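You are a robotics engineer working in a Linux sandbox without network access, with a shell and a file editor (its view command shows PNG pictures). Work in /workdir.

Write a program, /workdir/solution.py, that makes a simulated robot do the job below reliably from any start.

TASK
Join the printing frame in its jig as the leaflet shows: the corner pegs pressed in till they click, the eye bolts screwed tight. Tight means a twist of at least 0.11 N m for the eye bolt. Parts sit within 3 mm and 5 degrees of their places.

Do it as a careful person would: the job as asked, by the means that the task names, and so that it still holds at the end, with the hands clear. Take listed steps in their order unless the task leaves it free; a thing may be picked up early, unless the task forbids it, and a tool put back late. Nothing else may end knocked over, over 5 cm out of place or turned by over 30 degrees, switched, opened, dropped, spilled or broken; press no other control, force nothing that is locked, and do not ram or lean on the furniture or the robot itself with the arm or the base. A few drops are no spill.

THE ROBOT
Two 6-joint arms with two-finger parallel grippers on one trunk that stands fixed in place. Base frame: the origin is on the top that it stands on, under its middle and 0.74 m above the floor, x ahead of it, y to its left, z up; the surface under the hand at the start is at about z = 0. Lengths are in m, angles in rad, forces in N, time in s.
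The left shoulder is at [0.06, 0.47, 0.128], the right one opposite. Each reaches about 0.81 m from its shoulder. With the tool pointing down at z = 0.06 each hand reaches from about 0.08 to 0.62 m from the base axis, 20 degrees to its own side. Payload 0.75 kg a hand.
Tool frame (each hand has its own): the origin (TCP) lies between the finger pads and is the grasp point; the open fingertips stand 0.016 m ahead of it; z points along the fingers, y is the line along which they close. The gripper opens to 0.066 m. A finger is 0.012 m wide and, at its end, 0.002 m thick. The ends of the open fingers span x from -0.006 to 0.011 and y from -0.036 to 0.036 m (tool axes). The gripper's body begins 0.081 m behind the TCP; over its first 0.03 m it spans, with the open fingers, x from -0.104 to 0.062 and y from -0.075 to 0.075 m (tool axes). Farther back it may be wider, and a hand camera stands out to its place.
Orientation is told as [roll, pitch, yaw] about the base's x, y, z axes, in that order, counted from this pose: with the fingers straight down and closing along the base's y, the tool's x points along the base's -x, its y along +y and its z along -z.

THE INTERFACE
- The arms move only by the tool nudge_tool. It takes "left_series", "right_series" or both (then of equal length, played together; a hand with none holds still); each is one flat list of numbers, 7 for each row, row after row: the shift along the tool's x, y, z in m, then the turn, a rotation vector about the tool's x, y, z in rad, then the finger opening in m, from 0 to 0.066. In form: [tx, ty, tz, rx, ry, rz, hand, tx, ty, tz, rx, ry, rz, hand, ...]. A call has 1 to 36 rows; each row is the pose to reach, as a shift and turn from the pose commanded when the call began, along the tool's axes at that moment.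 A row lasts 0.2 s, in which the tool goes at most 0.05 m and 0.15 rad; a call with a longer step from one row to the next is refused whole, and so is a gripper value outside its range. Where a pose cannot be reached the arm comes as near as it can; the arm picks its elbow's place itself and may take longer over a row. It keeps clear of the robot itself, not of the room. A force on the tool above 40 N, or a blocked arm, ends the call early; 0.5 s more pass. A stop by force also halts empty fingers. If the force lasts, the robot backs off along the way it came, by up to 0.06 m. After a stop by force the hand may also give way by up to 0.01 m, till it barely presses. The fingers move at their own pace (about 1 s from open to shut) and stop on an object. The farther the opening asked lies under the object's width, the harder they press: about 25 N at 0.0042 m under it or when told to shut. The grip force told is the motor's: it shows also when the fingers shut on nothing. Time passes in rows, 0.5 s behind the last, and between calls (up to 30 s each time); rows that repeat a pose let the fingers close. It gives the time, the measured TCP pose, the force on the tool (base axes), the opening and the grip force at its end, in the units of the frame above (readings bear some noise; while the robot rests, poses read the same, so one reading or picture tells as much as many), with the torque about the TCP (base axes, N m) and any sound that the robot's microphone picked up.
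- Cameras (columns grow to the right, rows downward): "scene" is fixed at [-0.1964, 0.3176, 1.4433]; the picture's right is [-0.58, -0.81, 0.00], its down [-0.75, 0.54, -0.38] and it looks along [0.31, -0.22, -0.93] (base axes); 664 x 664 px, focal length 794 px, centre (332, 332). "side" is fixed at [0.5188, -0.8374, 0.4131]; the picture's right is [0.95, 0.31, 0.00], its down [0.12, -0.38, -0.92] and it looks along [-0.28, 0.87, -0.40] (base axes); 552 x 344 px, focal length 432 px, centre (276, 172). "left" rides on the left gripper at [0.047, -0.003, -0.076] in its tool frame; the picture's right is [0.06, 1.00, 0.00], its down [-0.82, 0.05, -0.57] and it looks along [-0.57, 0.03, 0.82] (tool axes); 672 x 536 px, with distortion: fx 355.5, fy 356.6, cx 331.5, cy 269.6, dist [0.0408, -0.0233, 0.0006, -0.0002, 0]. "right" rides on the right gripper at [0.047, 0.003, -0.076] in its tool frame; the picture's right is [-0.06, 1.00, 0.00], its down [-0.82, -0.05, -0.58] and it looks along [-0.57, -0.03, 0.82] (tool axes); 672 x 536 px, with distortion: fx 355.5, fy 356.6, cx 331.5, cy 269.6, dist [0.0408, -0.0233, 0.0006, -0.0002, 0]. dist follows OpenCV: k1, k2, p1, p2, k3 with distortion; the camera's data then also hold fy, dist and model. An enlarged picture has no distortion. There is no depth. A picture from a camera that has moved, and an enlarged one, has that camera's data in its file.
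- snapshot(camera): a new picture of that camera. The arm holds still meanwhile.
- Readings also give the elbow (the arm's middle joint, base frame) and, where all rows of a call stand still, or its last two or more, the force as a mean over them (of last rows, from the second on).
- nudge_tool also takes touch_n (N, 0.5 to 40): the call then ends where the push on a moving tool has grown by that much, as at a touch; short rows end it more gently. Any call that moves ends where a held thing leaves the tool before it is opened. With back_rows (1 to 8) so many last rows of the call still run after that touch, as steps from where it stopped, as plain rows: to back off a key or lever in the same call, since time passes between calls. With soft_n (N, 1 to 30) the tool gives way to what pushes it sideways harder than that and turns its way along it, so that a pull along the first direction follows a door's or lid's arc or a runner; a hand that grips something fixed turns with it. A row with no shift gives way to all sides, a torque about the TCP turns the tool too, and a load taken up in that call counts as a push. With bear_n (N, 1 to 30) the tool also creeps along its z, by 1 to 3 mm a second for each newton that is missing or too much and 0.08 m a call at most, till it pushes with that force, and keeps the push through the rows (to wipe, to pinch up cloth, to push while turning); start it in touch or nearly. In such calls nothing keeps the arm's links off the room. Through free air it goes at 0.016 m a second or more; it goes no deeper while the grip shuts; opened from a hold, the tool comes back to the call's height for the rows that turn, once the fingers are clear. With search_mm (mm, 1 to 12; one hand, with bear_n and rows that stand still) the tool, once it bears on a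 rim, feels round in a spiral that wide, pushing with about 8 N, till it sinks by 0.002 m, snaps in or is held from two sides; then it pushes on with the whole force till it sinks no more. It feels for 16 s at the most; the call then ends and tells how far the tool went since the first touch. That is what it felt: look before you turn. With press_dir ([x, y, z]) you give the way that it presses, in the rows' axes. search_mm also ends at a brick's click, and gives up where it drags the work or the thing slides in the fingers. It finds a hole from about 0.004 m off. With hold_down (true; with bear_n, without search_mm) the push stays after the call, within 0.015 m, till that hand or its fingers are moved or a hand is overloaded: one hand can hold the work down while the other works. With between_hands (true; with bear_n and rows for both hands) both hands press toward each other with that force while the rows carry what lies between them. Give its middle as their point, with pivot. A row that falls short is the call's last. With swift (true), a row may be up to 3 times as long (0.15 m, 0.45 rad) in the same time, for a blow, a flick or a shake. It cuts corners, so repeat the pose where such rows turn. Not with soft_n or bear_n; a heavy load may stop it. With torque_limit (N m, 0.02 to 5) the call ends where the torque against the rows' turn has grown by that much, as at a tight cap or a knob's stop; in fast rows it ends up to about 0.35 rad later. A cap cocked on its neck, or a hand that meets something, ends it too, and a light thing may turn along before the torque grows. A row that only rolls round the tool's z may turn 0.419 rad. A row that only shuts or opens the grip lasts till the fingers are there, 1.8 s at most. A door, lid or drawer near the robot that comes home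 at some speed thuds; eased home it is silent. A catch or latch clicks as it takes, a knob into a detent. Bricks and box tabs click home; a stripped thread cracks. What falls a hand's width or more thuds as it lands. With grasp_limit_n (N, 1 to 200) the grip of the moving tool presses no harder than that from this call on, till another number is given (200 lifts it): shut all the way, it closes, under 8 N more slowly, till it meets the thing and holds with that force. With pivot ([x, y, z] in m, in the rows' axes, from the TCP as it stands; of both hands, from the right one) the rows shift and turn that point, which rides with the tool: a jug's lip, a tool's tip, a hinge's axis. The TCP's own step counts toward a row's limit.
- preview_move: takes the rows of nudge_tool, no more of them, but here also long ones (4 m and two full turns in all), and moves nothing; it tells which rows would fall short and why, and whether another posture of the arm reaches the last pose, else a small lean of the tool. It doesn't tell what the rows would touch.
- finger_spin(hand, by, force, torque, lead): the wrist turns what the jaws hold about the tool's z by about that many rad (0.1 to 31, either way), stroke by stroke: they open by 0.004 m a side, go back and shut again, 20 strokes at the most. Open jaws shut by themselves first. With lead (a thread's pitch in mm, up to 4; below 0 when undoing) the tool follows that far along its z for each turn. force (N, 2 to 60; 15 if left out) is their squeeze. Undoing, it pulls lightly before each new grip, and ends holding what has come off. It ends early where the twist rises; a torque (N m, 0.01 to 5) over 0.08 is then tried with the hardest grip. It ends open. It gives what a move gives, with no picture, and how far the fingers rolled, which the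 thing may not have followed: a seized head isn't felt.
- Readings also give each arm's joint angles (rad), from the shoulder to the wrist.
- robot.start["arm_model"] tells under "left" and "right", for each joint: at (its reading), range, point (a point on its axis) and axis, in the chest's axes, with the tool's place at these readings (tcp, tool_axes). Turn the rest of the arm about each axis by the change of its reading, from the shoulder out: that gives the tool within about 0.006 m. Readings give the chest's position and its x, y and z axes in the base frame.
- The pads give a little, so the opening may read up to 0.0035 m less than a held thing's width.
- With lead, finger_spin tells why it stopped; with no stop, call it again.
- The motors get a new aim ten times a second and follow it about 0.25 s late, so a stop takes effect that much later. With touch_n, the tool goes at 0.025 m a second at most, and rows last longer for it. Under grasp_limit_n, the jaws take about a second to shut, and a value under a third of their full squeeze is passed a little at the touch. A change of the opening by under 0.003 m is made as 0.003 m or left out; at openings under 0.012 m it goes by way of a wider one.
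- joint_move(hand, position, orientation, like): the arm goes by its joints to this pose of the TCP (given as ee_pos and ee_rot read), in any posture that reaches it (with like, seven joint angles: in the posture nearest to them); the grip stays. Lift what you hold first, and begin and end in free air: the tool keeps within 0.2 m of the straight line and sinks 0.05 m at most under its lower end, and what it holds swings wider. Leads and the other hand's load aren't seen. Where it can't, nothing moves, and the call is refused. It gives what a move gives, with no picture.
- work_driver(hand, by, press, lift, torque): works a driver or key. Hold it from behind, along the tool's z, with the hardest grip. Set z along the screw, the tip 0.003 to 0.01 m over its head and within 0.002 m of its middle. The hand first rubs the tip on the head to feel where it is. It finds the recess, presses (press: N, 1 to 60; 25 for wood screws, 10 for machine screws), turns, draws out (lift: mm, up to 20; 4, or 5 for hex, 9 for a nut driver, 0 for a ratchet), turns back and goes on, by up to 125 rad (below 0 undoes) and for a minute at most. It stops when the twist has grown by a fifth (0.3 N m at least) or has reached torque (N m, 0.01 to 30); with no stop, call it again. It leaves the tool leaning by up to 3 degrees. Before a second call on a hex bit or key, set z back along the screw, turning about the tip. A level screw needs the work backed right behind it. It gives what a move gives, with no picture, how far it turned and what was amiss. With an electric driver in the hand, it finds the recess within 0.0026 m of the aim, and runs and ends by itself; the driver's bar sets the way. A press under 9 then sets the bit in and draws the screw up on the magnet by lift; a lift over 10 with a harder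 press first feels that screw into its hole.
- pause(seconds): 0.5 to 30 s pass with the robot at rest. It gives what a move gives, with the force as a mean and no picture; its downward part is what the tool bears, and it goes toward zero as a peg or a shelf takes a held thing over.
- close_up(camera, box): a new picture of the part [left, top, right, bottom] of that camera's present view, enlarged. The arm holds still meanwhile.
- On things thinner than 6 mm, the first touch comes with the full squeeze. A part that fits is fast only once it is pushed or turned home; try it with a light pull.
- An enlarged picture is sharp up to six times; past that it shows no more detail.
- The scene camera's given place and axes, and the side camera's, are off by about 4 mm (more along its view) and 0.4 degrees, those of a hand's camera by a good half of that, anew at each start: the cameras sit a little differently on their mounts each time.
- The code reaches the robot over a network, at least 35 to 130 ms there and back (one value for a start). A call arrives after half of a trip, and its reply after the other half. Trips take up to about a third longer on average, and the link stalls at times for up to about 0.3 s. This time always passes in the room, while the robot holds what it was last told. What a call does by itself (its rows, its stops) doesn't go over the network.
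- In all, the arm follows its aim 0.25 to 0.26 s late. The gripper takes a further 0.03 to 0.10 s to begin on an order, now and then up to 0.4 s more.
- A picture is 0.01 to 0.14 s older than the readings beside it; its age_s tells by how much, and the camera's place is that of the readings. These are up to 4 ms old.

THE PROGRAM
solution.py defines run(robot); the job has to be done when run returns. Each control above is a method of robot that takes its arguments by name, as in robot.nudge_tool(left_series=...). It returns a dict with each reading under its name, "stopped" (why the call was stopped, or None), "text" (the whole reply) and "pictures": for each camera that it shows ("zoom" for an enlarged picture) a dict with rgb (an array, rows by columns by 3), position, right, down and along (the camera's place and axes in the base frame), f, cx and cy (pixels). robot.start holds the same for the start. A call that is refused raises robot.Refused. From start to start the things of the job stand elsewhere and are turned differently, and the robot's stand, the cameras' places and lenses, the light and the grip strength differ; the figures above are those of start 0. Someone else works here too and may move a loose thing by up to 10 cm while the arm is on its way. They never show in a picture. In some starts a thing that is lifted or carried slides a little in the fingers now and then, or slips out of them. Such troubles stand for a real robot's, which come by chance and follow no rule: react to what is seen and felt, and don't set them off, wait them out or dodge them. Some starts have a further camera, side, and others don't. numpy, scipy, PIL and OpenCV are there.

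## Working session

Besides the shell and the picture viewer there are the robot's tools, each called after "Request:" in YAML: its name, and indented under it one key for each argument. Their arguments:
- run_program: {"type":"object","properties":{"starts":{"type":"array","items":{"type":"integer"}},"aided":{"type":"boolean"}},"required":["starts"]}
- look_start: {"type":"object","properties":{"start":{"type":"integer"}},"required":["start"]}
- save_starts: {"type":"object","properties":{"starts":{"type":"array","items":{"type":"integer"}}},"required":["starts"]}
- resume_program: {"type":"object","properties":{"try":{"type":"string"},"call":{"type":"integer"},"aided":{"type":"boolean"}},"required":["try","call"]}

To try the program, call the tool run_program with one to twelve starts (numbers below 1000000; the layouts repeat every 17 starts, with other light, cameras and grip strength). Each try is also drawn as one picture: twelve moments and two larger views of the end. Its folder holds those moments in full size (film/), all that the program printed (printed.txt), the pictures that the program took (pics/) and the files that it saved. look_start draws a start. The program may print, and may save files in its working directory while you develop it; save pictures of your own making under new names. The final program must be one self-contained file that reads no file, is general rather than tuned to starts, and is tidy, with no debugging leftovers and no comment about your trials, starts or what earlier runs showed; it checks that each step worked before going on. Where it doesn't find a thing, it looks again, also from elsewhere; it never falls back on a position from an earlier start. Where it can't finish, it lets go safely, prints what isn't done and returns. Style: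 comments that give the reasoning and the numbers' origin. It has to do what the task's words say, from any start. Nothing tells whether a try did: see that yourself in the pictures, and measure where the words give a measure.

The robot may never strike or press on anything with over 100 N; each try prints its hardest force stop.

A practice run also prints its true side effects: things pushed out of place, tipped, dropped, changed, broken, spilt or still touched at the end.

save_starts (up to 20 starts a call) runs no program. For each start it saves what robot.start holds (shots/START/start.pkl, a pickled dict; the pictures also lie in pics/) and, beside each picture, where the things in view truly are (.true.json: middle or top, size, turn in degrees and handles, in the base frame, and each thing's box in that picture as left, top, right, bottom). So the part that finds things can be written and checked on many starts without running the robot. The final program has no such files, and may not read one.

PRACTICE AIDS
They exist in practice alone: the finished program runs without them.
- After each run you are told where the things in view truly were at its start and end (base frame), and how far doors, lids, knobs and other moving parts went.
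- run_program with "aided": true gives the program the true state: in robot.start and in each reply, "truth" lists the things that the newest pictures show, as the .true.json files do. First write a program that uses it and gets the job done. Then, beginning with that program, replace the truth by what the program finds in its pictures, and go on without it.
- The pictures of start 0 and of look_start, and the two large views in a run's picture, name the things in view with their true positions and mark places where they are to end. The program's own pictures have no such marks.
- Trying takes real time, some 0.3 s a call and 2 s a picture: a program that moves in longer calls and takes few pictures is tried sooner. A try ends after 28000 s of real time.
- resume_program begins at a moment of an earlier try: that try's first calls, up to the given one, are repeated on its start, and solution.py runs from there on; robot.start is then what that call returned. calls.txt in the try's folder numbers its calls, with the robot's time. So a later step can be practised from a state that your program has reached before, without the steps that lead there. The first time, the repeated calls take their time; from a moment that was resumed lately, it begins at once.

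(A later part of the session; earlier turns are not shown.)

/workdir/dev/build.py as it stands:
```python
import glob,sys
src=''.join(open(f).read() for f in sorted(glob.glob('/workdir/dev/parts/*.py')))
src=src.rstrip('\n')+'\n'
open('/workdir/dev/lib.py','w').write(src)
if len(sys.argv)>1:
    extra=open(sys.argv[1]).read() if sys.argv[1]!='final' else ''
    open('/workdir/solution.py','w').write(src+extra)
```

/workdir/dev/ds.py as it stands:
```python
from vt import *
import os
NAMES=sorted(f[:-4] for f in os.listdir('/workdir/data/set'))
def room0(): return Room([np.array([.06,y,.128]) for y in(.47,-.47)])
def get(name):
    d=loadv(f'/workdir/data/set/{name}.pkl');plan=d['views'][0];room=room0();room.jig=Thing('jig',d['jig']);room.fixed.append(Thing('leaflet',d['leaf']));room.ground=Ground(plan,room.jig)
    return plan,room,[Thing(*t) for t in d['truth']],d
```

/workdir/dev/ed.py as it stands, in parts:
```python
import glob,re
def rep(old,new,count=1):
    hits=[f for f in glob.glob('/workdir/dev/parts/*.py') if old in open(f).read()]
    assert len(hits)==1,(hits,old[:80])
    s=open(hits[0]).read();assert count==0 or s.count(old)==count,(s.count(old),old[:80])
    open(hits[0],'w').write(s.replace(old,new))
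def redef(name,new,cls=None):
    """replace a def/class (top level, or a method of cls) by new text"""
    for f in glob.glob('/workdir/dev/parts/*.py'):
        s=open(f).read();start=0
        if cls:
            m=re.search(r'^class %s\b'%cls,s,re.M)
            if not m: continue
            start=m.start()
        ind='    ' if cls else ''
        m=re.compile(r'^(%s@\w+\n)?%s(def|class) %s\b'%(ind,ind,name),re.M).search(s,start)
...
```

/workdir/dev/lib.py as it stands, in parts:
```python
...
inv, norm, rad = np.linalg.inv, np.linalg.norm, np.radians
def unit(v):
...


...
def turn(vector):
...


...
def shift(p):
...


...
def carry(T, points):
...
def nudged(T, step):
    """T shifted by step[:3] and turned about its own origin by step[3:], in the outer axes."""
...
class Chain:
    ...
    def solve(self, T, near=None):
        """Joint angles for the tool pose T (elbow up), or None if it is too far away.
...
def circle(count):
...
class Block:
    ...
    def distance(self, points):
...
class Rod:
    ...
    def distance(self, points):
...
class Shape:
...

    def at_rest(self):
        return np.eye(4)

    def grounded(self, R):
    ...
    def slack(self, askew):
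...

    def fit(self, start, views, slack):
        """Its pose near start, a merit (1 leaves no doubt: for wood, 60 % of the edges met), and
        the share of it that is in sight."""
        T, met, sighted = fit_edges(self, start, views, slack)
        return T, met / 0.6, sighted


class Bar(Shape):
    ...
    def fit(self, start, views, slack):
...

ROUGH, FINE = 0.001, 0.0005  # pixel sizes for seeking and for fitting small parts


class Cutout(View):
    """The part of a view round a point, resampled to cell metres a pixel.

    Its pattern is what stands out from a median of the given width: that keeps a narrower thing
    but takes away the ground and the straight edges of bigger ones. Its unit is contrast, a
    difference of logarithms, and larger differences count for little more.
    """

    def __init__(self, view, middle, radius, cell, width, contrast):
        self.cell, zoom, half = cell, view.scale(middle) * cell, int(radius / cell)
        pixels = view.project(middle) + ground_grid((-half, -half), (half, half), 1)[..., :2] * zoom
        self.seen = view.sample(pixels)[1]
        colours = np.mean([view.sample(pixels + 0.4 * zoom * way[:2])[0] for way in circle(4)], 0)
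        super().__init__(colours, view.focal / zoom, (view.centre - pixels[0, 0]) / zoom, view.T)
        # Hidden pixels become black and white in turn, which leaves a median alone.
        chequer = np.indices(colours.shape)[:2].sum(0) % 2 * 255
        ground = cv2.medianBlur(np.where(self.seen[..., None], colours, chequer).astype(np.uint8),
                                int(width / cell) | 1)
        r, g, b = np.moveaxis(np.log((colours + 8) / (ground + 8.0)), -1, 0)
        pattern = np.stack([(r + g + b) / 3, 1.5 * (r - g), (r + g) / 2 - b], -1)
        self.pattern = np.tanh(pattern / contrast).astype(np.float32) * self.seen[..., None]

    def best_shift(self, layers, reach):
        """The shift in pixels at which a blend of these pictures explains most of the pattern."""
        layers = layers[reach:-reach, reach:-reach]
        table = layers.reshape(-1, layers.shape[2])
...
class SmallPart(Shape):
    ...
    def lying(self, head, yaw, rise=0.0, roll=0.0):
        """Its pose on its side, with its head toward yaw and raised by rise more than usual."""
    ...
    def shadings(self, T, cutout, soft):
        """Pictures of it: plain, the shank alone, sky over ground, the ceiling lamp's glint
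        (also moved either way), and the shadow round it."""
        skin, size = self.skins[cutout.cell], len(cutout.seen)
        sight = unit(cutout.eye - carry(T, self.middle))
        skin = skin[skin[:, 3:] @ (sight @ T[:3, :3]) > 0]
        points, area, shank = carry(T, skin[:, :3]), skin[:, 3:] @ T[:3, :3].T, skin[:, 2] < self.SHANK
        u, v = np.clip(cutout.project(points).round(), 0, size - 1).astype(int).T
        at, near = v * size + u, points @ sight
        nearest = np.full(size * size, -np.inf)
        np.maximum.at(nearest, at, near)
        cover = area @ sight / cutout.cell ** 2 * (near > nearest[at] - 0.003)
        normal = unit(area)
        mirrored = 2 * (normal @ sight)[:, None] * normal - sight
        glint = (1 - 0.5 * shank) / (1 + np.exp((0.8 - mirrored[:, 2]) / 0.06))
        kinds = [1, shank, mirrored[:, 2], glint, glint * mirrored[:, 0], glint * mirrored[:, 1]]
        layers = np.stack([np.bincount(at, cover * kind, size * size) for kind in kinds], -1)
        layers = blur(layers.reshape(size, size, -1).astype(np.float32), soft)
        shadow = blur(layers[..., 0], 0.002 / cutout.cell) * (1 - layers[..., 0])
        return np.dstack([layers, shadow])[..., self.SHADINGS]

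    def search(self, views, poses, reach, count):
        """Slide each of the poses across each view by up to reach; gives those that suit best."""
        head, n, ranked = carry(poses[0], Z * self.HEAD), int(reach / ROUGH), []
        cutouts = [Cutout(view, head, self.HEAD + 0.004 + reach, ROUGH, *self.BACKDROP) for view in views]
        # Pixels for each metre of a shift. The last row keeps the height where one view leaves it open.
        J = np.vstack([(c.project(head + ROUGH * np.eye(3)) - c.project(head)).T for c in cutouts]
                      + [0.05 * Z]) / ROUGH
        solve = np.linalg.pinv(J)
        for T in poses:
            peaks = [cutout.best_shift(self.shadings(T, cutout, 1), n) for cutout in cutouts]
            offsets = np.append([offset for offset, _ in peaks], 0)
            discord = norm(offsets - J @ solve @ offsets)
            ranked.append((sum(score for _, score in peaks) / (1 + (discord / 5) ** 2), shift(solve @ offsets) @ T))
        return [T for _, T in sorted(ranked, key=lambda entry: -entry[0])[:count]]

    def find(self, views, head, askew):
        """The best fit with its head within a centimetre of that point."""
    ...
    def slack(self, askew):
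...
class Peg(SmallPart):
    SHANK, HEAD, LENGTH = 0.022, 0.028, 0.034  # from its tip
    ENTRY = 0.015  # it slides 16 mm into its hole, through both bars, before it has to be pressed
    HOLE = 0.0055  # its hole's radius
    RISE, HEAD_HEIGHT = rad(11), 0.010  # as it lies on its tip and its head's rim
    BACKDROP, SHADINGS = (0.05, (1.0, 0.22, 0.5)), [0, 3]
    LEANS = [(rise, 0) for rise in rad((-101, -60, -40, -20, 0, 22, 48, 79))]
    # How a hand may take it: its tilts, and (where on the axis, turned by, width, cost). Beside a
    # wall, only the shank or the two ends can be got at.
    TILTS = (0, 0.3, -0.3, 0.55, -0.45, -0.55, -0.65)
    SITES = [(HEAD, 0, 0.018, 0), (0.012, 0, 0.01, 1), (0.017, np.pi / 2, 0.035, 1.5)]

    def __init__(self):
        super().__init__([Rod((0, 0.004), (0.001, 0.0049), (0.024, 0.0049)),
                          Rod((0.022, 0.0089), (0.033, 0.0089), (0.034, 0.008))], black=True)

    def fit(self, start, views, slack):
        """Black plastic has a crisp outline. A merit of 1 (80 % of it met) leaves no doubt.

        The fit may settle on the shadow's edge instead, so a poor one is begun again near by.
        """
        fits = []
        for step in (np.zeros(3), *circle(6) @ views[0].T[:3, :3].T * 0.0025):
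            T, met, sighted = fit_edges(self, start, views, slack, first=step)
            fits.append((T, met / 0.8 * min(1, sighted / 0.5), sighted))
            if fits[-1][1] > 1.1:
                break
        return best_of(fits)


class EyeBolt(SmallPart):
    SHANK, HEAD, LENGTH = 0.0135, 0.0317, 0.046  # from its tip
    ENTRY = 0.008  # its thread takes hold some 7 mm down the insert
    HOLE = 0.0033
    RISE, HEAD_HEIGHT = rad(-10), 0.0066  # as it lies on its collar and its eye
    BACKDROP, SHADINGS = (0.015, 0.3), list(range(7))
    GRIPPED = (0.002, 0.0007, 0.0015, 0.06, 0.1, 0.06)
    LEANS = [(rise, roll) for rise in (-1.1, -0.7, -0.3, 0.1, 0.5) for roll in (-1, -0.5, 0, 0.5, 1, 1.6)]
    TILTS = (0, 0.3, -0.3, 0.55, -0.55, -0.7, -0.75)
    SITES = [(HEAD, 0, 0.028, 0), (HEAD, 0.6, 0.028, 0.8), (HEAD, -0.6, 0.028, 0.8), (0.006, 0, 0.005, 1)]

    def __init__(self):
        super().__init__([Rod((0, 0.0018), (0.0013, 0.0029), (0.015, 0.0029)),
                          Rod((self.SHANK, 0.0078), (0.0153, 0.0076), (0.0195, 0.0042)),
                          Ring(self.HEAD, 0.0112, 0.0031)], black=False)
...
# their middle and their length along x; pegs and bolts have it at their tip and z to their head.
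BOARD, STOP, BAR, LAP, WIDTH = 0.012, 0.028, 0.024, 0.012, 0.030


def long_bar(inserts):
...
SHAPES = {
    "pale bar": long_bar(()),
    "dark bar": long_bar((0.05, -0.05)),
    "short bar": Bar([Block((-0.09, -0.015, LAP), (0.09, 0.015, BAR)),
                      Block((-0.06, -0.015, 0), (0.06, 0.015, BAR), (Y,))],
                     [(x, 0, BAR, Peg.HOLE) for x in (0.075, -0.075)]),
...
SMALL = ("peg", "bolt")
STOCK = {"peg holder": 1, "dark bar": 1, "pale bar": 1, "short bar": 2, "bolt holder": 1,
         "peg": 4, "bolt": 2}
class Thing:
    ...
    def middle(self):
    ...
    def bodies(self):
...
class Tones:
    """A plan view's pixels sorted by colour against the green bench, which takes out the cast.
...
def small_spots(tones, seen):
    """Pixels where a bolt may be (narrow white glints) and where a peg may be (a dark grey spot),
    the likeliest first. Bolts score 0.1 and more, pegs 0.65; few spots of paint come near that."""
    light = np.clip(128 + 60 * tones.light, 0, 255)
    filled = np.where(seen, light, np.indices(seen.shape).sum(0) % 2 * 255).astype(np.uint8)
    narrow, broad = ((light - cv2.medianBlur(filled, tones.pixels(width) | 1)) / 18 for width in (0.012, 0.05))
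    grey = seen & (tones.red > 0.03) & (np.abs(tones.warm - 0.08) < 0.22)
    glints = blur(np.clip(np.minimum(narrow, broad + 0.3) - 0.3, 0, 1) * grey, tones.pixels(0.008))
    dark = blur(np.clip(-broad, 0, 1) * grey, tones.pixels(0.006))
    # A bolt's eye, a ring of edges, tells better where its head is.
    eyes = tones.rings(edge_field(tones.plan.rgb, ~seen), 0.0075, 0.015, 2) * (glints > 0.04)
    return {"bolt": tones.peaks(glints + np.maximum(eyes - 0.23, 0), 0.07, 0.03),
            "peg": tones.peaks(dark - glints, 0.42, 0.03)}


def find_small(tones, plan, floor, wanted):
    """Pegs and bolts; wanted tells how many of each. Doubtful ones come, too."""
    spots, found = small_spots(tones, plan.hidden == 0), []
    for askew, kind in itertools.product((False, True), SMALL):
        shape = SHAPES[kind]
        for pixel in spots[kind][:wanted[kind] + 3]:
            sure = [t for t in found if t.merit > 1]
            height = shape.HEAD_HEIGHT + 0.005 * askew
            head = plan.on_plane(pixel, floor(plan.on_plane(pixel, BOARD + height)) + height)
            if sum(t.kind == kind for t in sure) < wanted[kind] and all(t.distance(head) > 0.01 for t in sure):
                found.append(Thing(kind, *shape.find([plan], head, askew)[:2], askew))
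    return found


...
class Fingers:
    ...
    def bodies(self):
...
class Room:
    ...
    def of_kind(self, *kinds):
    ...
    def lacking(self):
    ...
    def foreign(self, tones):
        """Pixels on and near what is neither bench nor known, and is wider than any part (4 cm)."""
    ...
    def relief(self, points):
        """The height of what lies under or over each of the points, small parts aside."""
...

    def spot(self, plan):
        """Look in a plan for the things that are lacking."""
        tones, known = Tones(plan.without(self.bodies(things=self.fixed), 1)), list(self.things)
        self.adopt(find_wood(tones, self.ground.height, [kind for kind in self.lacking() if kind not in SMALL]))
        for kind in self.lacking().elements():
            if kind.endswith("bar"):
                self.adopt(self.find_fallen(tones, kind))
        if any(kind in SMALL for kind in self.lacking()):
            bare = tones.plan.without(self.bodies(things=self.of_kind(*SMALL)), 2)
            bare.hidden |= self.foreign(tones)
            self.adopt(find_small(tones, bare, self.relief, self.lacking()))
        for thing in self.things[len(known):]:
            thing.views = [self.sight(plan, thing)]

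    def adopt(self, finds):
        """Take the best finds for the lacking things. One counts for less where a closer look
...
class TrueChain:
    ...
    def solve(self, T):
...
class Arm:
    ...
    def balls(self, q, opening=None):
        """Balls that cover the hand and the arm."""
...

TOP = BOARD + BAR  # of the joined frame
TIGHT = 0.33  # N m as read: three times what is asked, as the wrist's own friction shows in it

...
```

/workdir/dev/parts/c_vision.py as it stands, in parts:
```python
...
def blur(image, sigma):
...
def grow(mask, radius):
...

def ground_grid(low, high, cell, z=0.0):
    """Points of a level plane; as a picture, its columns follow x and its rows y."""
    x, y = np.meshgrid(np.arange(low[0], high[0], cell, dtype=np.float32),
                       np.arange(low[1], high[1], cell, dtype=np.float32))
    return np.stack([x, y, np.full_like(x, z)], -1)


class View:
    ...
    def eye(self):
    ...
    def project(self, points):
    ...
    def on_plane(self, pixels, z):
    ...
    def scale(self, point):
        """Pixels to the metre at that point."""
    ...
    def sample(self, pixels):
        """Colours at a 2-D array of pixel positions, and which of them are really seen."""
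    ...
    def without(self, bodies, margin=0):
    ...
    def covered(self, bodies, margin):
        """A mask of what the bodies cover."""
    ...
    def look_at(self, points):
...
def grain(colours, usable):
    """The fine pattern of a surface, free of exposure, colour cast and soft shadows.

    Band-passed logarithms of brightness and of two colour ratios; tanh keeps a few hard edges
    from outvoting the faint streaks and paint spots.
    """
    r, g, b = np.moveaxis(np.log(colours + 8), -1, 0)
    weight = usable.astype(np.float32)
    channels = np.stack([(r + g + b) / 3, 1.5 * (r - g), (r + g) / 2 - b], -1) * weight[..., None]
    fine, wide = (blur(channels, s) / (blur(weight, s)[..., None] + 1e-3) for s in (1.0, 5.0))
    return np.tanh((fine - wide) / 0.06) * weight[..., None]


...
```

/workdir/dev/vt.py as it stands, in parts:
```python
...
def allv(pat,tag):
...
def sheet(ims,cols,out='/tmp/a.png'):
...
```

View /tmp/a.png

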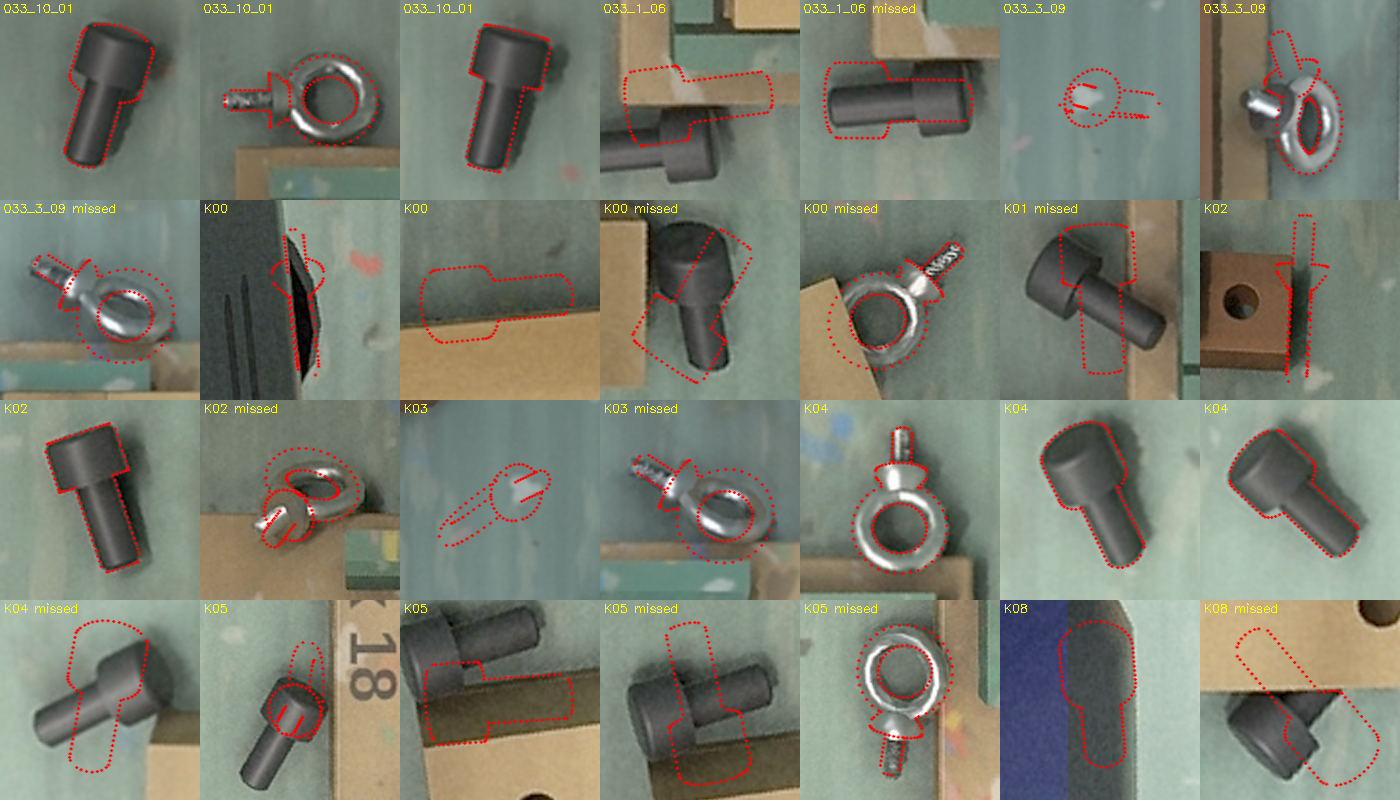

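```bash
cd /workdir/dev; cat > t_tmp.py <<'E'
from ds import *
def blend(S,v,T):
    c=Cutout(v,carry(T,S.middle),.03,FINE,*S.BACKDROP);D=S.shadings(T,c,1.2);near=grow(D[...,0]>.2,6)&c.seen
    if (c.seen&(D[...,0]>.2)).sum()<.9*(D[...,0]>.2).sum(): return
    L,p=D[near],blur(c.pattern,.7)[near];b=np.linalg.solve(L.T@L+2*np.eye(L.shape[1]),L.T@p)
    return b,(p**2).mean(0),((p-L@b)**2).mean(0),np.diag(L.T@L)
def show(tag,R):
    R=[r for r in R if r];print(tag,len(R));B=np.array([r[0] for r in R]);print(B.mean(0).T,'\n',B.std(0).T[0],'energy',np.mean([r[1] for r in R],0),np.min([r[1][0] for r in R]),'left',np.mean([r[2] for r in R],0),np.mean([r[3] for r in R],0))
S=SHAPES['bolt'];R=[]
for n in NAMES:
    if n[0]=='K' and n not in('K12','K02','K03','K04'):
        plan,room,truth,d=get(n)
        for t in truth:
            if t.kind=='bolt':
                T,m,_=S.fit(t.T,[plan],S.slack(0))
                if m>1: R.append(blend(S,plan,T))
show('plan',R)
show('hand',[blend(S,d['views'][0],d['T']) for p in('032*','033_start0','033_start11','033_start13') for d in allv(p,'ex bolt') if abs(d['T'][2,2]+.17)<.1])
S=SHAPES['peg']
show('peg hand',[blend(S,d['views'][0],d['T']) for p in('032*','033*') for d in allv(p,'ex peg') if abs(d['T'][2,2]-.19)<.1])
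E
./py t_tmp.py
```

```text
plan 19
[[ 0.25 -0.4   0.83 -0.07 -1.82 -0.98 -1.52]
 [-0.01  0.06  0.02  0.12 -0.58 -0.42  0.16]
 [-0.18 -0.01 -0.23  0.1   0.31  0.05  0.16]] 
 [0.18 0.32 0.3  0.56 0.53 0.41 0.31] energy [0.26 0.08 0.06] 0.20054697 left [0.09 0.02 0.02] [1872.85  226.99  566.9   206.69   10.77   10.7   132.78]
hand 67
[[ 0.18  0.08  0.88 -0.56 -1.27 -0.91 -1.32]
 [ 0.16  0.06  0.32 -0.19 -0.42 -0.57 -0.12]
 [-0.02 -0.02 -0.1   0.06  0.37 -0.1   0.05]] 
 [0.11 0.46 0.2  0.42 0.46 0.45 0.23] energy [0.3  0.06 0.02] 0.1375486 left [0.14 0.02 0.01] [2004.2   198.77  582.77  189.21   10.63   13.03  153.37]
peg hand 60
[[-0.65  0.32]
 [ 0.45  0.73]
 [-0.05 -0.08]] 
 [0.13 0.33] energy [0.23 0.18 0.  ] 0.0022141738 left [0.05 0.05 0.  ] [1572.91   80.87]
```

```bash
cd /workdir/dev; cat > t_tmp.py <<'E'
from ds import *
S=SHAPES['bolt'];KN=np.array([-1,-.6,-.3,-.1,.1,.3,.5,.65,.8,.9,1])
def layers(T,cutout,soft=1.2,self=S):
    skin, size = self.skins[cutout.cell], len(cutout.seen)
    sight = unit(cutout.eye - carry(T, self.middle))
    skin = skin[skin[:, 3:] @ (sight @ T[:3, :3]) > 0]
    points, area, shank = carry(T, skin[:, :3]), skin[:, 3:] @ T[:3, :3].T, skin[:, 2] < self.SHANK-1e-4
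    u, v = np.clip(cutout.project(points).round(), 0, size - 1).astype(int).T
    at, near = v * size + u, points @ sight
    nearest = np.full(size * size, -np.inf);np.maximum.at(nearest, at, near)
    cover = area @ sight / cutout.cell ** 2 * (near > nearest[at] - 0.003)
    normal = unit(area);m = 2 * (normal @ sight)[:, None] * normal - sight
    kinds=[np.interp(m[:,2],KN,e) for e in np.eye(len(KN))]+[shank,m[:,0],m[:,1],normal@sight-.67]
    L = np.stack([blur(np.bincount(at, cover * kind, size * size).reshape(size,size).astype('f4'),soft) for kind in kinds], -1)
    p=L[...,:len(KN)].sum(-1)
    return np.dstack([L]+[blur(p,s/cutout.cell)*(1-p) for s in(.001,.002,.004)]),p
def one(v,T):
    c=Cutout(v,carry(T,S.middle),.03,FINE,*S.BACKDROP);D,p=layers(T,c);near=grow(p>.2,6)&c.seen
    if (c.seen&(p>.2)).sum()>.9*(p>.2).sum(): return D[near],blur(c.pattern,.7)[near][:,0],D,c.pattern[...,0]
ims=[]
def show(tag,R):
    R=[r for r in R if r];L=np.vstack([r[0] for r in R]);p=np.hstack([r[1] for r in R]);b=np.linalg.solve(L.T@L+50*np.eye(L.shape[1]),L.T@p)
    print(tag,b,'expl',np.percentile([1-((r[1]-r[0]@b)**2).sum()/(r[1]**2).sum() for r in R],[0,10,50,90]))
    for r in R[::len(R)//6][:6]: ims.append(cv2.resize(np.dstack([np.clip(128+127*np.vstack([r[3],r[2]@b]),0,255).astype('u1')]*3),None,fx=1.5,fy=1.5))
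R=[]
for n in NAMES:
    if n[0]=='K' and n not in('K12','K02','K03','K04'):
        plan,room,truth,d=get(n)
        for t in truth:
            if t.kind=='bolt':
                T,m,_=S.fit(t.T,[plan],S.slack(0))
                if m>1: R.append(one(plan,T))
show('plan',R)
show('hand',[one(d['views'][0],d['T']) for p in('032*','033_start0','033_start11','033_start13') for d in allv(p,'ex bolt') if abs(d['T'][2,2]+.17)<.1])
sheet(ims,6)
E
./py t_tmp.py
```

```text
plan [-0.76 -0.55  0.1   0.19  0.22  0.46  0.53  0.73  0.67  0.83  0.87 -0.35 -0.24 -0.17  0.06  0.32 -0.42 -0.96] expl [0.4  0.5  0.61 0.69]
hand [-1.48 -0.04  0.2  -0.48 -0.01  0.18  0.87  0.93  0.7   0.56  0.62 -0.06 -0.23 -0.12 -0.27  1.3  -0.96 -1.04] expl [0.3  0.41 0.57 0.66]
```

View /tmp/a.png

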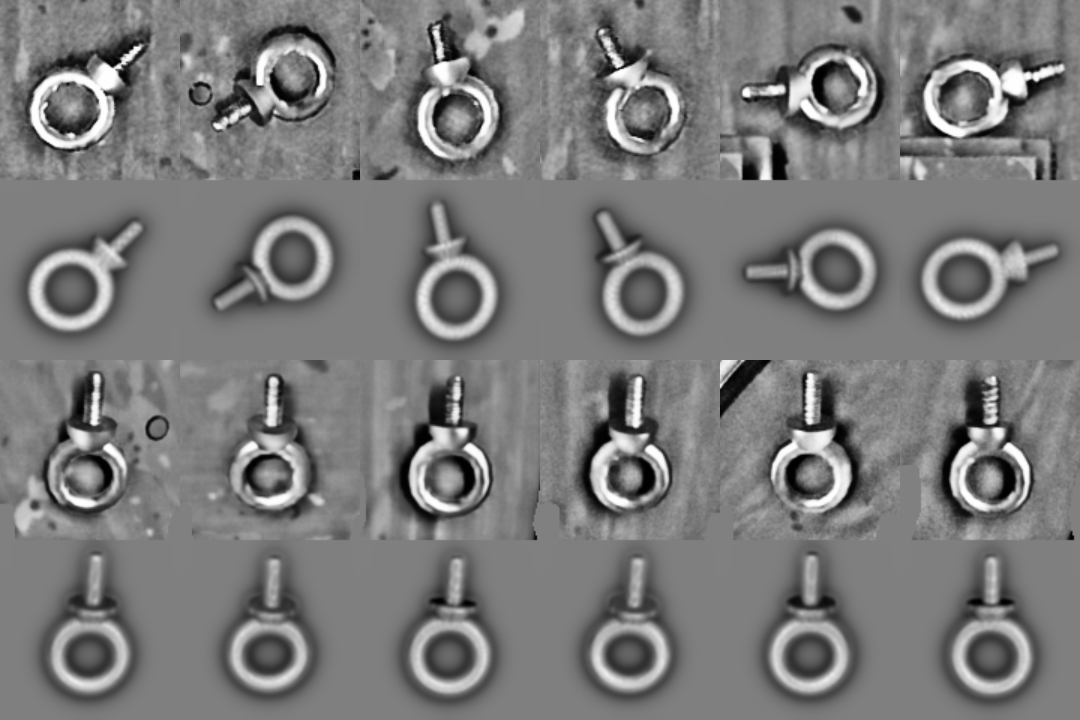

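```bash
cd /workdir/dev; cat > e_tmp.py <<'E'
from ed import *
redef('Cutout','''class Cutout(View):
    """The part of a view round a point, resampled to cell metres a pixel."""

    def __init__(self, view, middle, radius, cell):
        self.cell, zoom, half = cell, view.scale(middle) * cell, int(radius / cell)
        pixels = view.project(middle) + ground_grid((-half, -half), (half, half), 1)[..., :2] * zoom
        self.seen = view.sample(pixels)[1]
        colours = np.mean([view.sample(pixels + 0.4 * zoom * way[:2])[0] for way in circle(4)], 0)
        super().__init__(colours, view.focal / zoom, (view.centre - pixels[0, 0]) / zoom, view.T)

    def best_shift(self, pattern, template, reach):
        """The shift in pixels at which the template explains most of the pattern, and how much."""
        template = np.float32(template[reach:-reach, reach:-reach])
        gain = (2 * cv2.matchTemplate(np.float32(pattern), template, cv2.TM_CCORR)
                - cv2.matchTemplate(np.float32(self.seen), template ** 2, cv2.TM_CCORR))
        _, best, _, at = cv2.minMaxLoc(gain)
        return np.subtract(at, reach), best
''')
rep('''def ground_grid(''','''def median(image, seen, width):
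    """A median filter over the seen pixels: the others become black and white in turn."""
    chequer = (np.indices(seen.shape).sum(0) % 2 * 255).T
    filled = np.where(seen.T, np.clip(image, 0, 255).T, chequer).T
    return cv2.medianBlur(np.ascontiguousarray(filled, np.uint8), int(width) | 1).astype(np.float32)


def opponents(colours):
    """Logarithms of brightness, of red over green and of yellow over blue."""
    r, g, b = np.moveaxis(np.log(colours + 8), -1, 0)
    return np.stack([(r + g + b) / 3, 1.5 * (r - g), (r + g) / 2 - b], -1)


def ground_grid(''')
rep('''    r, g, b = np.moveaxis(np.log(colours + 8), -1, 0)
    weight = usable.astype(np.float32)
    channels = np.stack([(r + g + b) / 3, 1.5 * (r - g), (r + g) / 2 - b], -1) * weight[..., None]
''','''    weight = usable.astype(np.float32)
    channels = opponents(colours) * weight[..., None]
''')
rep('''        """Pictures of it: plain, the shank alone, sky over ground, the ceiling lamp's glint
        (also moved either way), and the shadow round it."""''','''        """Pictures of it: plain, the shank alone, the x, y and z of the direction that it mirrors,
        the ceiling lamp's glint, and the shadow round it."""''')
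rep("kinds = [1, shank, mirrored[:, 2], glint, glint * mirrored[:, 0], glint * mirrored[:, 1]]","kinds = [1, shank, *mirrored.T, glint]")
rep("np.dstack([layers, shadow])[..., self.SHADINGS]","np.dstack([layers, shadow])")
rep("ROUGH, *self.BACKDROP) for view in views]\n","ROUGH) for view in views]\n        patterns = [self.pattern(cutout)[..., 0] for cutout in cutouts]\n")
rep("peaks = [cutout.best_shift(self.shadings(T, cutout, 1), n) for cutout in cutouts]","peaks = [cutout.best_shift(pattern, self.shadings(T, cutout, 1) @ self.BLEND * 0.8, n)\n                     for cutout, pattern in zip(cutouts, patterns)]")
rep("    BACKDROP, SHADINGS = (0.05, (1.0, 0.22, 0.5)), [0, 3]\n","    BLEND = np.eye(7)[0]\n")
rep("    BACKDROP, SHADINGS = (0.015, 0.3), list(range(7))\n","    BLEND = np.array([0.22, -0.2, -0.23, -0.15, 0.8, -0.1, -1.4])  # its usual shading\n")
rep('''    def fit(self, start, views, slack):
        """Black plastic''','''    def pattern(self, cutout):
        """How like each pixel is to the blackest spot near the middle. Shadows differ in hue."""
        colours, half = blur(cutout.rgb, 0.002 / cutout.cell), len(cutout.seen) // 2
        near = cutout.seen & (np.hypot(*(np.indices(cutout.seen.shape) - half)) < 0.012 / cutout.cell)
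        black = colours.reshape(-1, 3)[(colours.max(-1) + np.ptp(colours, axis=-1) + 999 * ~near).argmin()]
        unlike = (opponents(cutout.rgb) - opponents(black)) / (0.8, 0.13, 0.2)
        return np.exp(-(unlike ** 2).sum(-1, keepdims=True) ** 2) * cutout.seen[..., None]

    def fit(self, start, views, slack):
        """Black plastic''')
redef('fit','''    def pattern(self, cutout):
        """What stands out from a median twice as wide as its wire: that takes away the ground and
        the straight edges of bigger things. Contrasts over 30 % count for little more."""
        ground = median(cutout.rgb, cutout.seen, MW / cutout.cell)
        return np.tanh((opponents(cutout.rgb) - opponents(ground)) / 0.3) * cutout.seen[..., None]

    def fit(self, start, views, slack):
        """Polished steel mirrors the bench, so its outline fades and its glints pose as edges:
        it is fitted by drawing, in the blend of shadings that suits best. A merit of 1 (the usual
        blend explains 45 % of the light and dark) leaves no doubt."""
        if start[2, 2] > 0.9:
            return super().fit(start, views, slack)
        basis = np.diag(slack) if np.ndim(slack) == 1 else np.asarray(slack)
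        centred, back = start @ shift(self.middle), shift(-self.middle)
        cutouts = [Cutout(view, centred[:3, 3], 0.03, FINE) for view in views]
        patterns, x = [self.pattern(cutout) for cutout in cutouts], np.zeros(basis.shape[1])
        probes = np.diag(0.0004 / norm(basis.T * (1, 1, 1, 0.015, 0.015, 0.015), axis=1))
        for soft in (3, 3, 2, 2, 1.5, 1.2):
            information, pull, merits = np.eye(len(x)), -x, []
            for cutout, pattern in zip(cutouts, patterns):
                drawn = [self.shadings(nudged(centred, basis @ (x + step)) @ back, cutout, soft)
                         for step in (0 * x, *probes, *-probes)]
                near = grow(drawn[0][..., 0] > 0.2, 6) & cutout.seen
                layers, pattern = drawn[0][near], blur(pattern, soft - 0.5)[near]
                solve = np.linalg.solve(layers.T @ layers + 40 * np.eye(layers.shape[1]), layers.T)
                usual, light = layers @ self.BLEND, pattern[:, 0]
                blend = np.outer(self.BLEND, X) + solve @ (pattern - np.outer(usual, X))
                miss = pattern - layers @ blend
                J = np.stack([(a[near] - b[near]) @ blend / (2 * size) for a, b, size
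                              in zip(drawn[1:], drawn[1 + len(x):], probes.diagonal())])
                J = (J - 0.7 * layers @ (solve @ J)).reshape(len(x), -1)
                # The pattern is good to 0.2, and some 25 neighbouring pixels share their errors.
                w = 1 / (1 + (miss.ravel() / 0.3) ** 2) / (25 * 0.2 ** 2)
                information, pull = information + J * w @ J.T, pull + J * w @ miss.ravel()
                merits.append((usual @ light, usual @ usual, light @ light + 0.02 * len(light)))
            x += np.linalg.solve(information, pull)
        T, (shared, expected, present) = nudged(centred, basis @ x) @ back, np.sum(merits, 0)
        sighted = max(self.in_sight(T, view) for view in views)
        return T, shared * abs(shared) / (expected * present + 1) / 0.45 * min(1, sighted / 0.75), sighted
''','EyeBolt')
rep('ROUGH, FINE = 0.001','import os;MW=float(os.environ.get("MW",.015))\nROUGH, FINE = 0.001')
rep('''    def at_rest(self):
        return np.eye(4)
''','''    def in_sight(self, T, view):
        return view.look_at(carry(T, self.balls[None, :, :3]))[1].mean()

    def at_rest(self):
        return np.eye(4)
''')
rep('''    light = np.clip(128 + 60 * tones.light, 0, 255)
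    filled = np.where(seen, light, np.indices(seen.shape).sum(0) % 2 * 255).astype(np.uint8)
    narrow, broad = ((light - cv2.medianBlur(filled, tones.pixels(width) | 1)) / 18 for width in (0.012, 0.05))
''','''    light = 128 + 60 * tones.light
    narrow, broad = ((light - median(light, seen, tones.pixels(width))) / 18 for width in (0.012, 0.05))
''')
redef('find_small','')
rep('''    def spot(self, plan):''','''    def find_small(self, tones):
        """The pegs and bolts that are lacking, with doubtful ones."""
        plan, wanted, found = tones.plan, self.lacking(), []
        taken = plan.covered(self.bodies(things=self.of_kind(*SMALL)), 2) | self.foreign(tones)
        spots = small_spots(tones, (plan.hidden == 0) & ~taken)
        for askew, kind in itertools.product((False, True), SMALL):
            shape = SHAPES[kind]
            height = shape.HEAD_HEIGHT + 0.005 * askew
            for pixel in spots[kind][:wanted[kind] + 3]:
                # Going down the line of sight, its head lies where it first comes near a top.
                ray = plan.on_plane(pixel, np.array([[TOP], [0.03], [BAR], [BOARD], [0]]) + height)
                head = ray[(self.relief(ray) > ray[:, 2] - height - 0.001).argmax()]
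                sure = [t for t in found if t.merit > 1]
                if sum(t.kind == kind for t in sure) < wanted[kind] and all(t.distance(head) > 0.008 for t in sure):
                    view = self.sight(plan, Thing(kind, shape.lying(head, 0)))
                    found.append(Thing(kind, *shape.find([view], head, askew)[:2], askew))
        return found

    def spot(self, plan):''')
rep('''            bare = tones.plan.without(self.bodies(things=self.of_kind(*SMALL)), 2)
            bare.hidden |= self.foreign(tones)
            self.adopt(find_small(tones, bare, self.relief, self.lacking()))
''','''            self.adopt(self.find_small(tones))
''')
rep("TOP = BOARD + BAR  # of the joined frame\n","")
rep("0.012, 0.028, 0.024, 0.012, 0.030\n","0.012, 0.028, 0.024, 0.012, 0.030\nTOP = BOARD + BAR  # of the joined frame\n")
E
./py e_tmp.py; ./py build.py x_job.py; time MW=.024 ./py t_set.py K00 K01 K02 K03 K04 K05 K08 K14 033_1_06 033_3_09 033_10
```

```text
033_10_01 15s clutter[ 0.59 -0.56] | bolt* m1.14 e7 a0.03 | peg* m1.03 e1 a1.43 | peg m0.92 e1 a2.22 | bolt m0.78 e2 a0.11
033_1_06 9s  | bolt* m0.82 e8 a0.20
033_3_09 11s  | bolt* m1.01 e2 a0.15 | bolt* m0.58 e7 a0.63
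K00 10s clutter[ 0.61 -0.52] | peg* m1.22 e0 a2.26
K01 8s  | peg m1.24 e6 a1.05
K02 16s  | peg m0.88 e0 a2.21 | bolt* m0.78 e12 a0.32
K03 10s  | bolt* m1.27 e2 a0.12
K04 15s clutter[ 0.67 -0.71] | bolt* m1.10 e4 a0.07 | peg* m0.95 e4 a1.54 | peg m0.93 e0 a0.88
K05 16s  | bolt m0.97 e1 a0.50 | bolt m0.79 e1 a0.03
K08 8s clutter[ 0.5  -0.72]clutter[ 0.67 -0.62]
K14 7s clutter[ 0.64 -0.69] | peg m1.21 e7 a1.22
real	1m7.404s
user	2m2.136s
sys	0m5.100s
```

View /tmp/a.png

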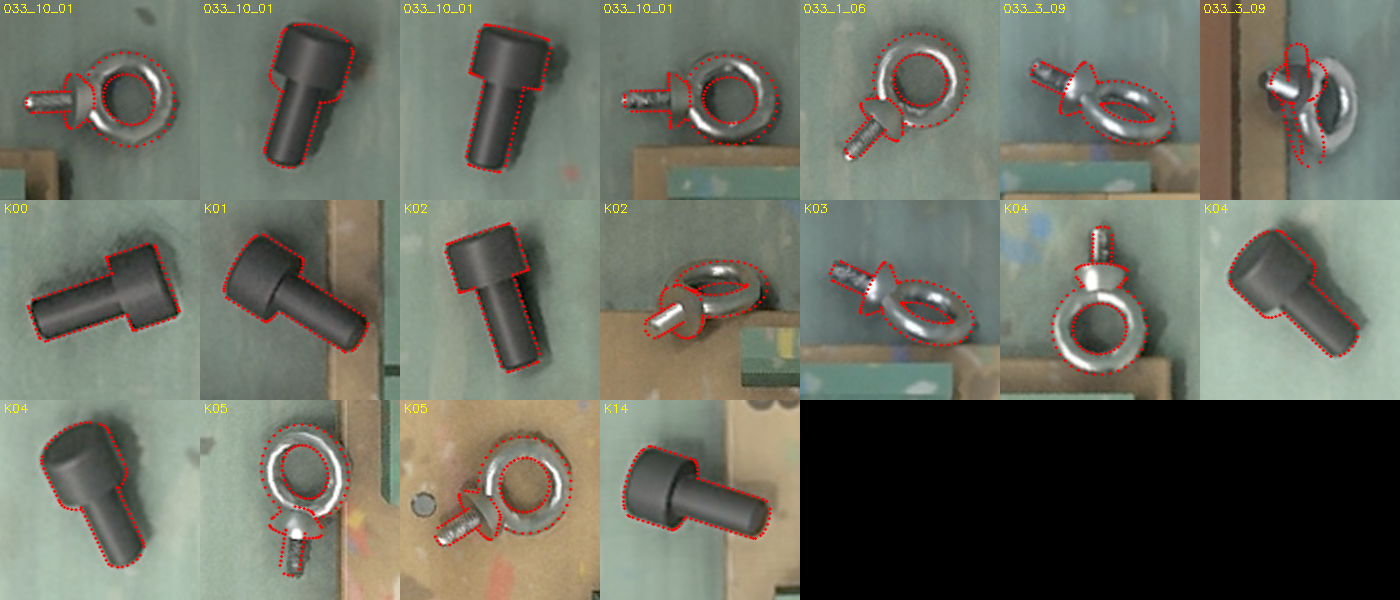

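```bash
cd /workdir/dev; cat > t_tmp.py <<'E'
from ds import *
from multiprocessing import Pool
cv2.setNumThreads(1)
STOCK.update(peg=5,bolt=3)
def one(n):
    plan,room,truth,d=get(n);room.things=[t for t in truth if t.kind not in SMALL or t.middle[2]>.029]
    F=room.find_small(Tones(plan.without(room.bodies(things=room.fixed),1)));out=[]
    for k in SMALL:
        T=[o for o in truth if o.kind==k and o not in room.things]
        out+=[min([max([f.merit for f in F if f.kind==k and norm((f.middle-o.middle)[:2])<.012],default=0) for o in T],default=9),max([f.merit for f in F if f.kind==k and all(norm((f.middle-o.middle)[:2])>.02 for o in T)],default=0)]
    return out
N='K00 K01 K02 K03 K04 K05 K06 K07 K08 K09 K11 K13 K14 033_1_06 033_3_09 033_10_01 033_11_11 033_0_09'.split()
with Pool(2) as p: print(np.array(p.map(one,N)).T)
E
for m in .015 .02; do MW=$m ./py t_tmp.py; done
```

```text
[[1.22 1.07 0.88 1.13 0.93 1.01 1.22 1.16 1.17 1.18 1.23 1.12 1.16 1.15 9.   0.92 9.   9.  ]
 [0.47 0.41 0.68 0.91 0.33 0.78 0.55 0.49 0.73 0.66 0.33 0.7  0.75 0.8  0.53 0.38 0.51 0.64]
 [1.34 1.19 0.81 1.19 1.14 0.95 0.88 1.2  1.07 1.18 1.1  1.2  1.19 0.95 0.55 0.9  1.02 0.98]
 [0.2  0.41 0.26 0.29 0.18 0.55 0.71 0.55 0.46 0.34 0.45 0.4  0.75 0.45 0.28 0.3  0.34 0.58]]
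[[1.22 1.07 0.88 1.13 0.93 1.01 1.22 1.16 1.17 1.18 1.23 1.12 1.16 1.15 9.   0.92 9.   9.  ]
 [0.47 0.41 0.68 0.91 0.33 0.78 0.55 0.49 0.73 0.66 0.33 0.7  0.75 0.8  0.53 0.38 0.51 0.64]
 [1.27 1.14 0.79 1.22 1.1  0.87 0.83 1.21 1.07 1.13 1.11 1.21 1.17 0.87 0.65 0.84 1.06 0.97]
 [0.21 0.46 0.61 0.37 0.19 0.58 0.61 0.54 0.55 0.36 0.45 0.34 0.34 0.49 0.37 0.42 0.38 0.66]]
```

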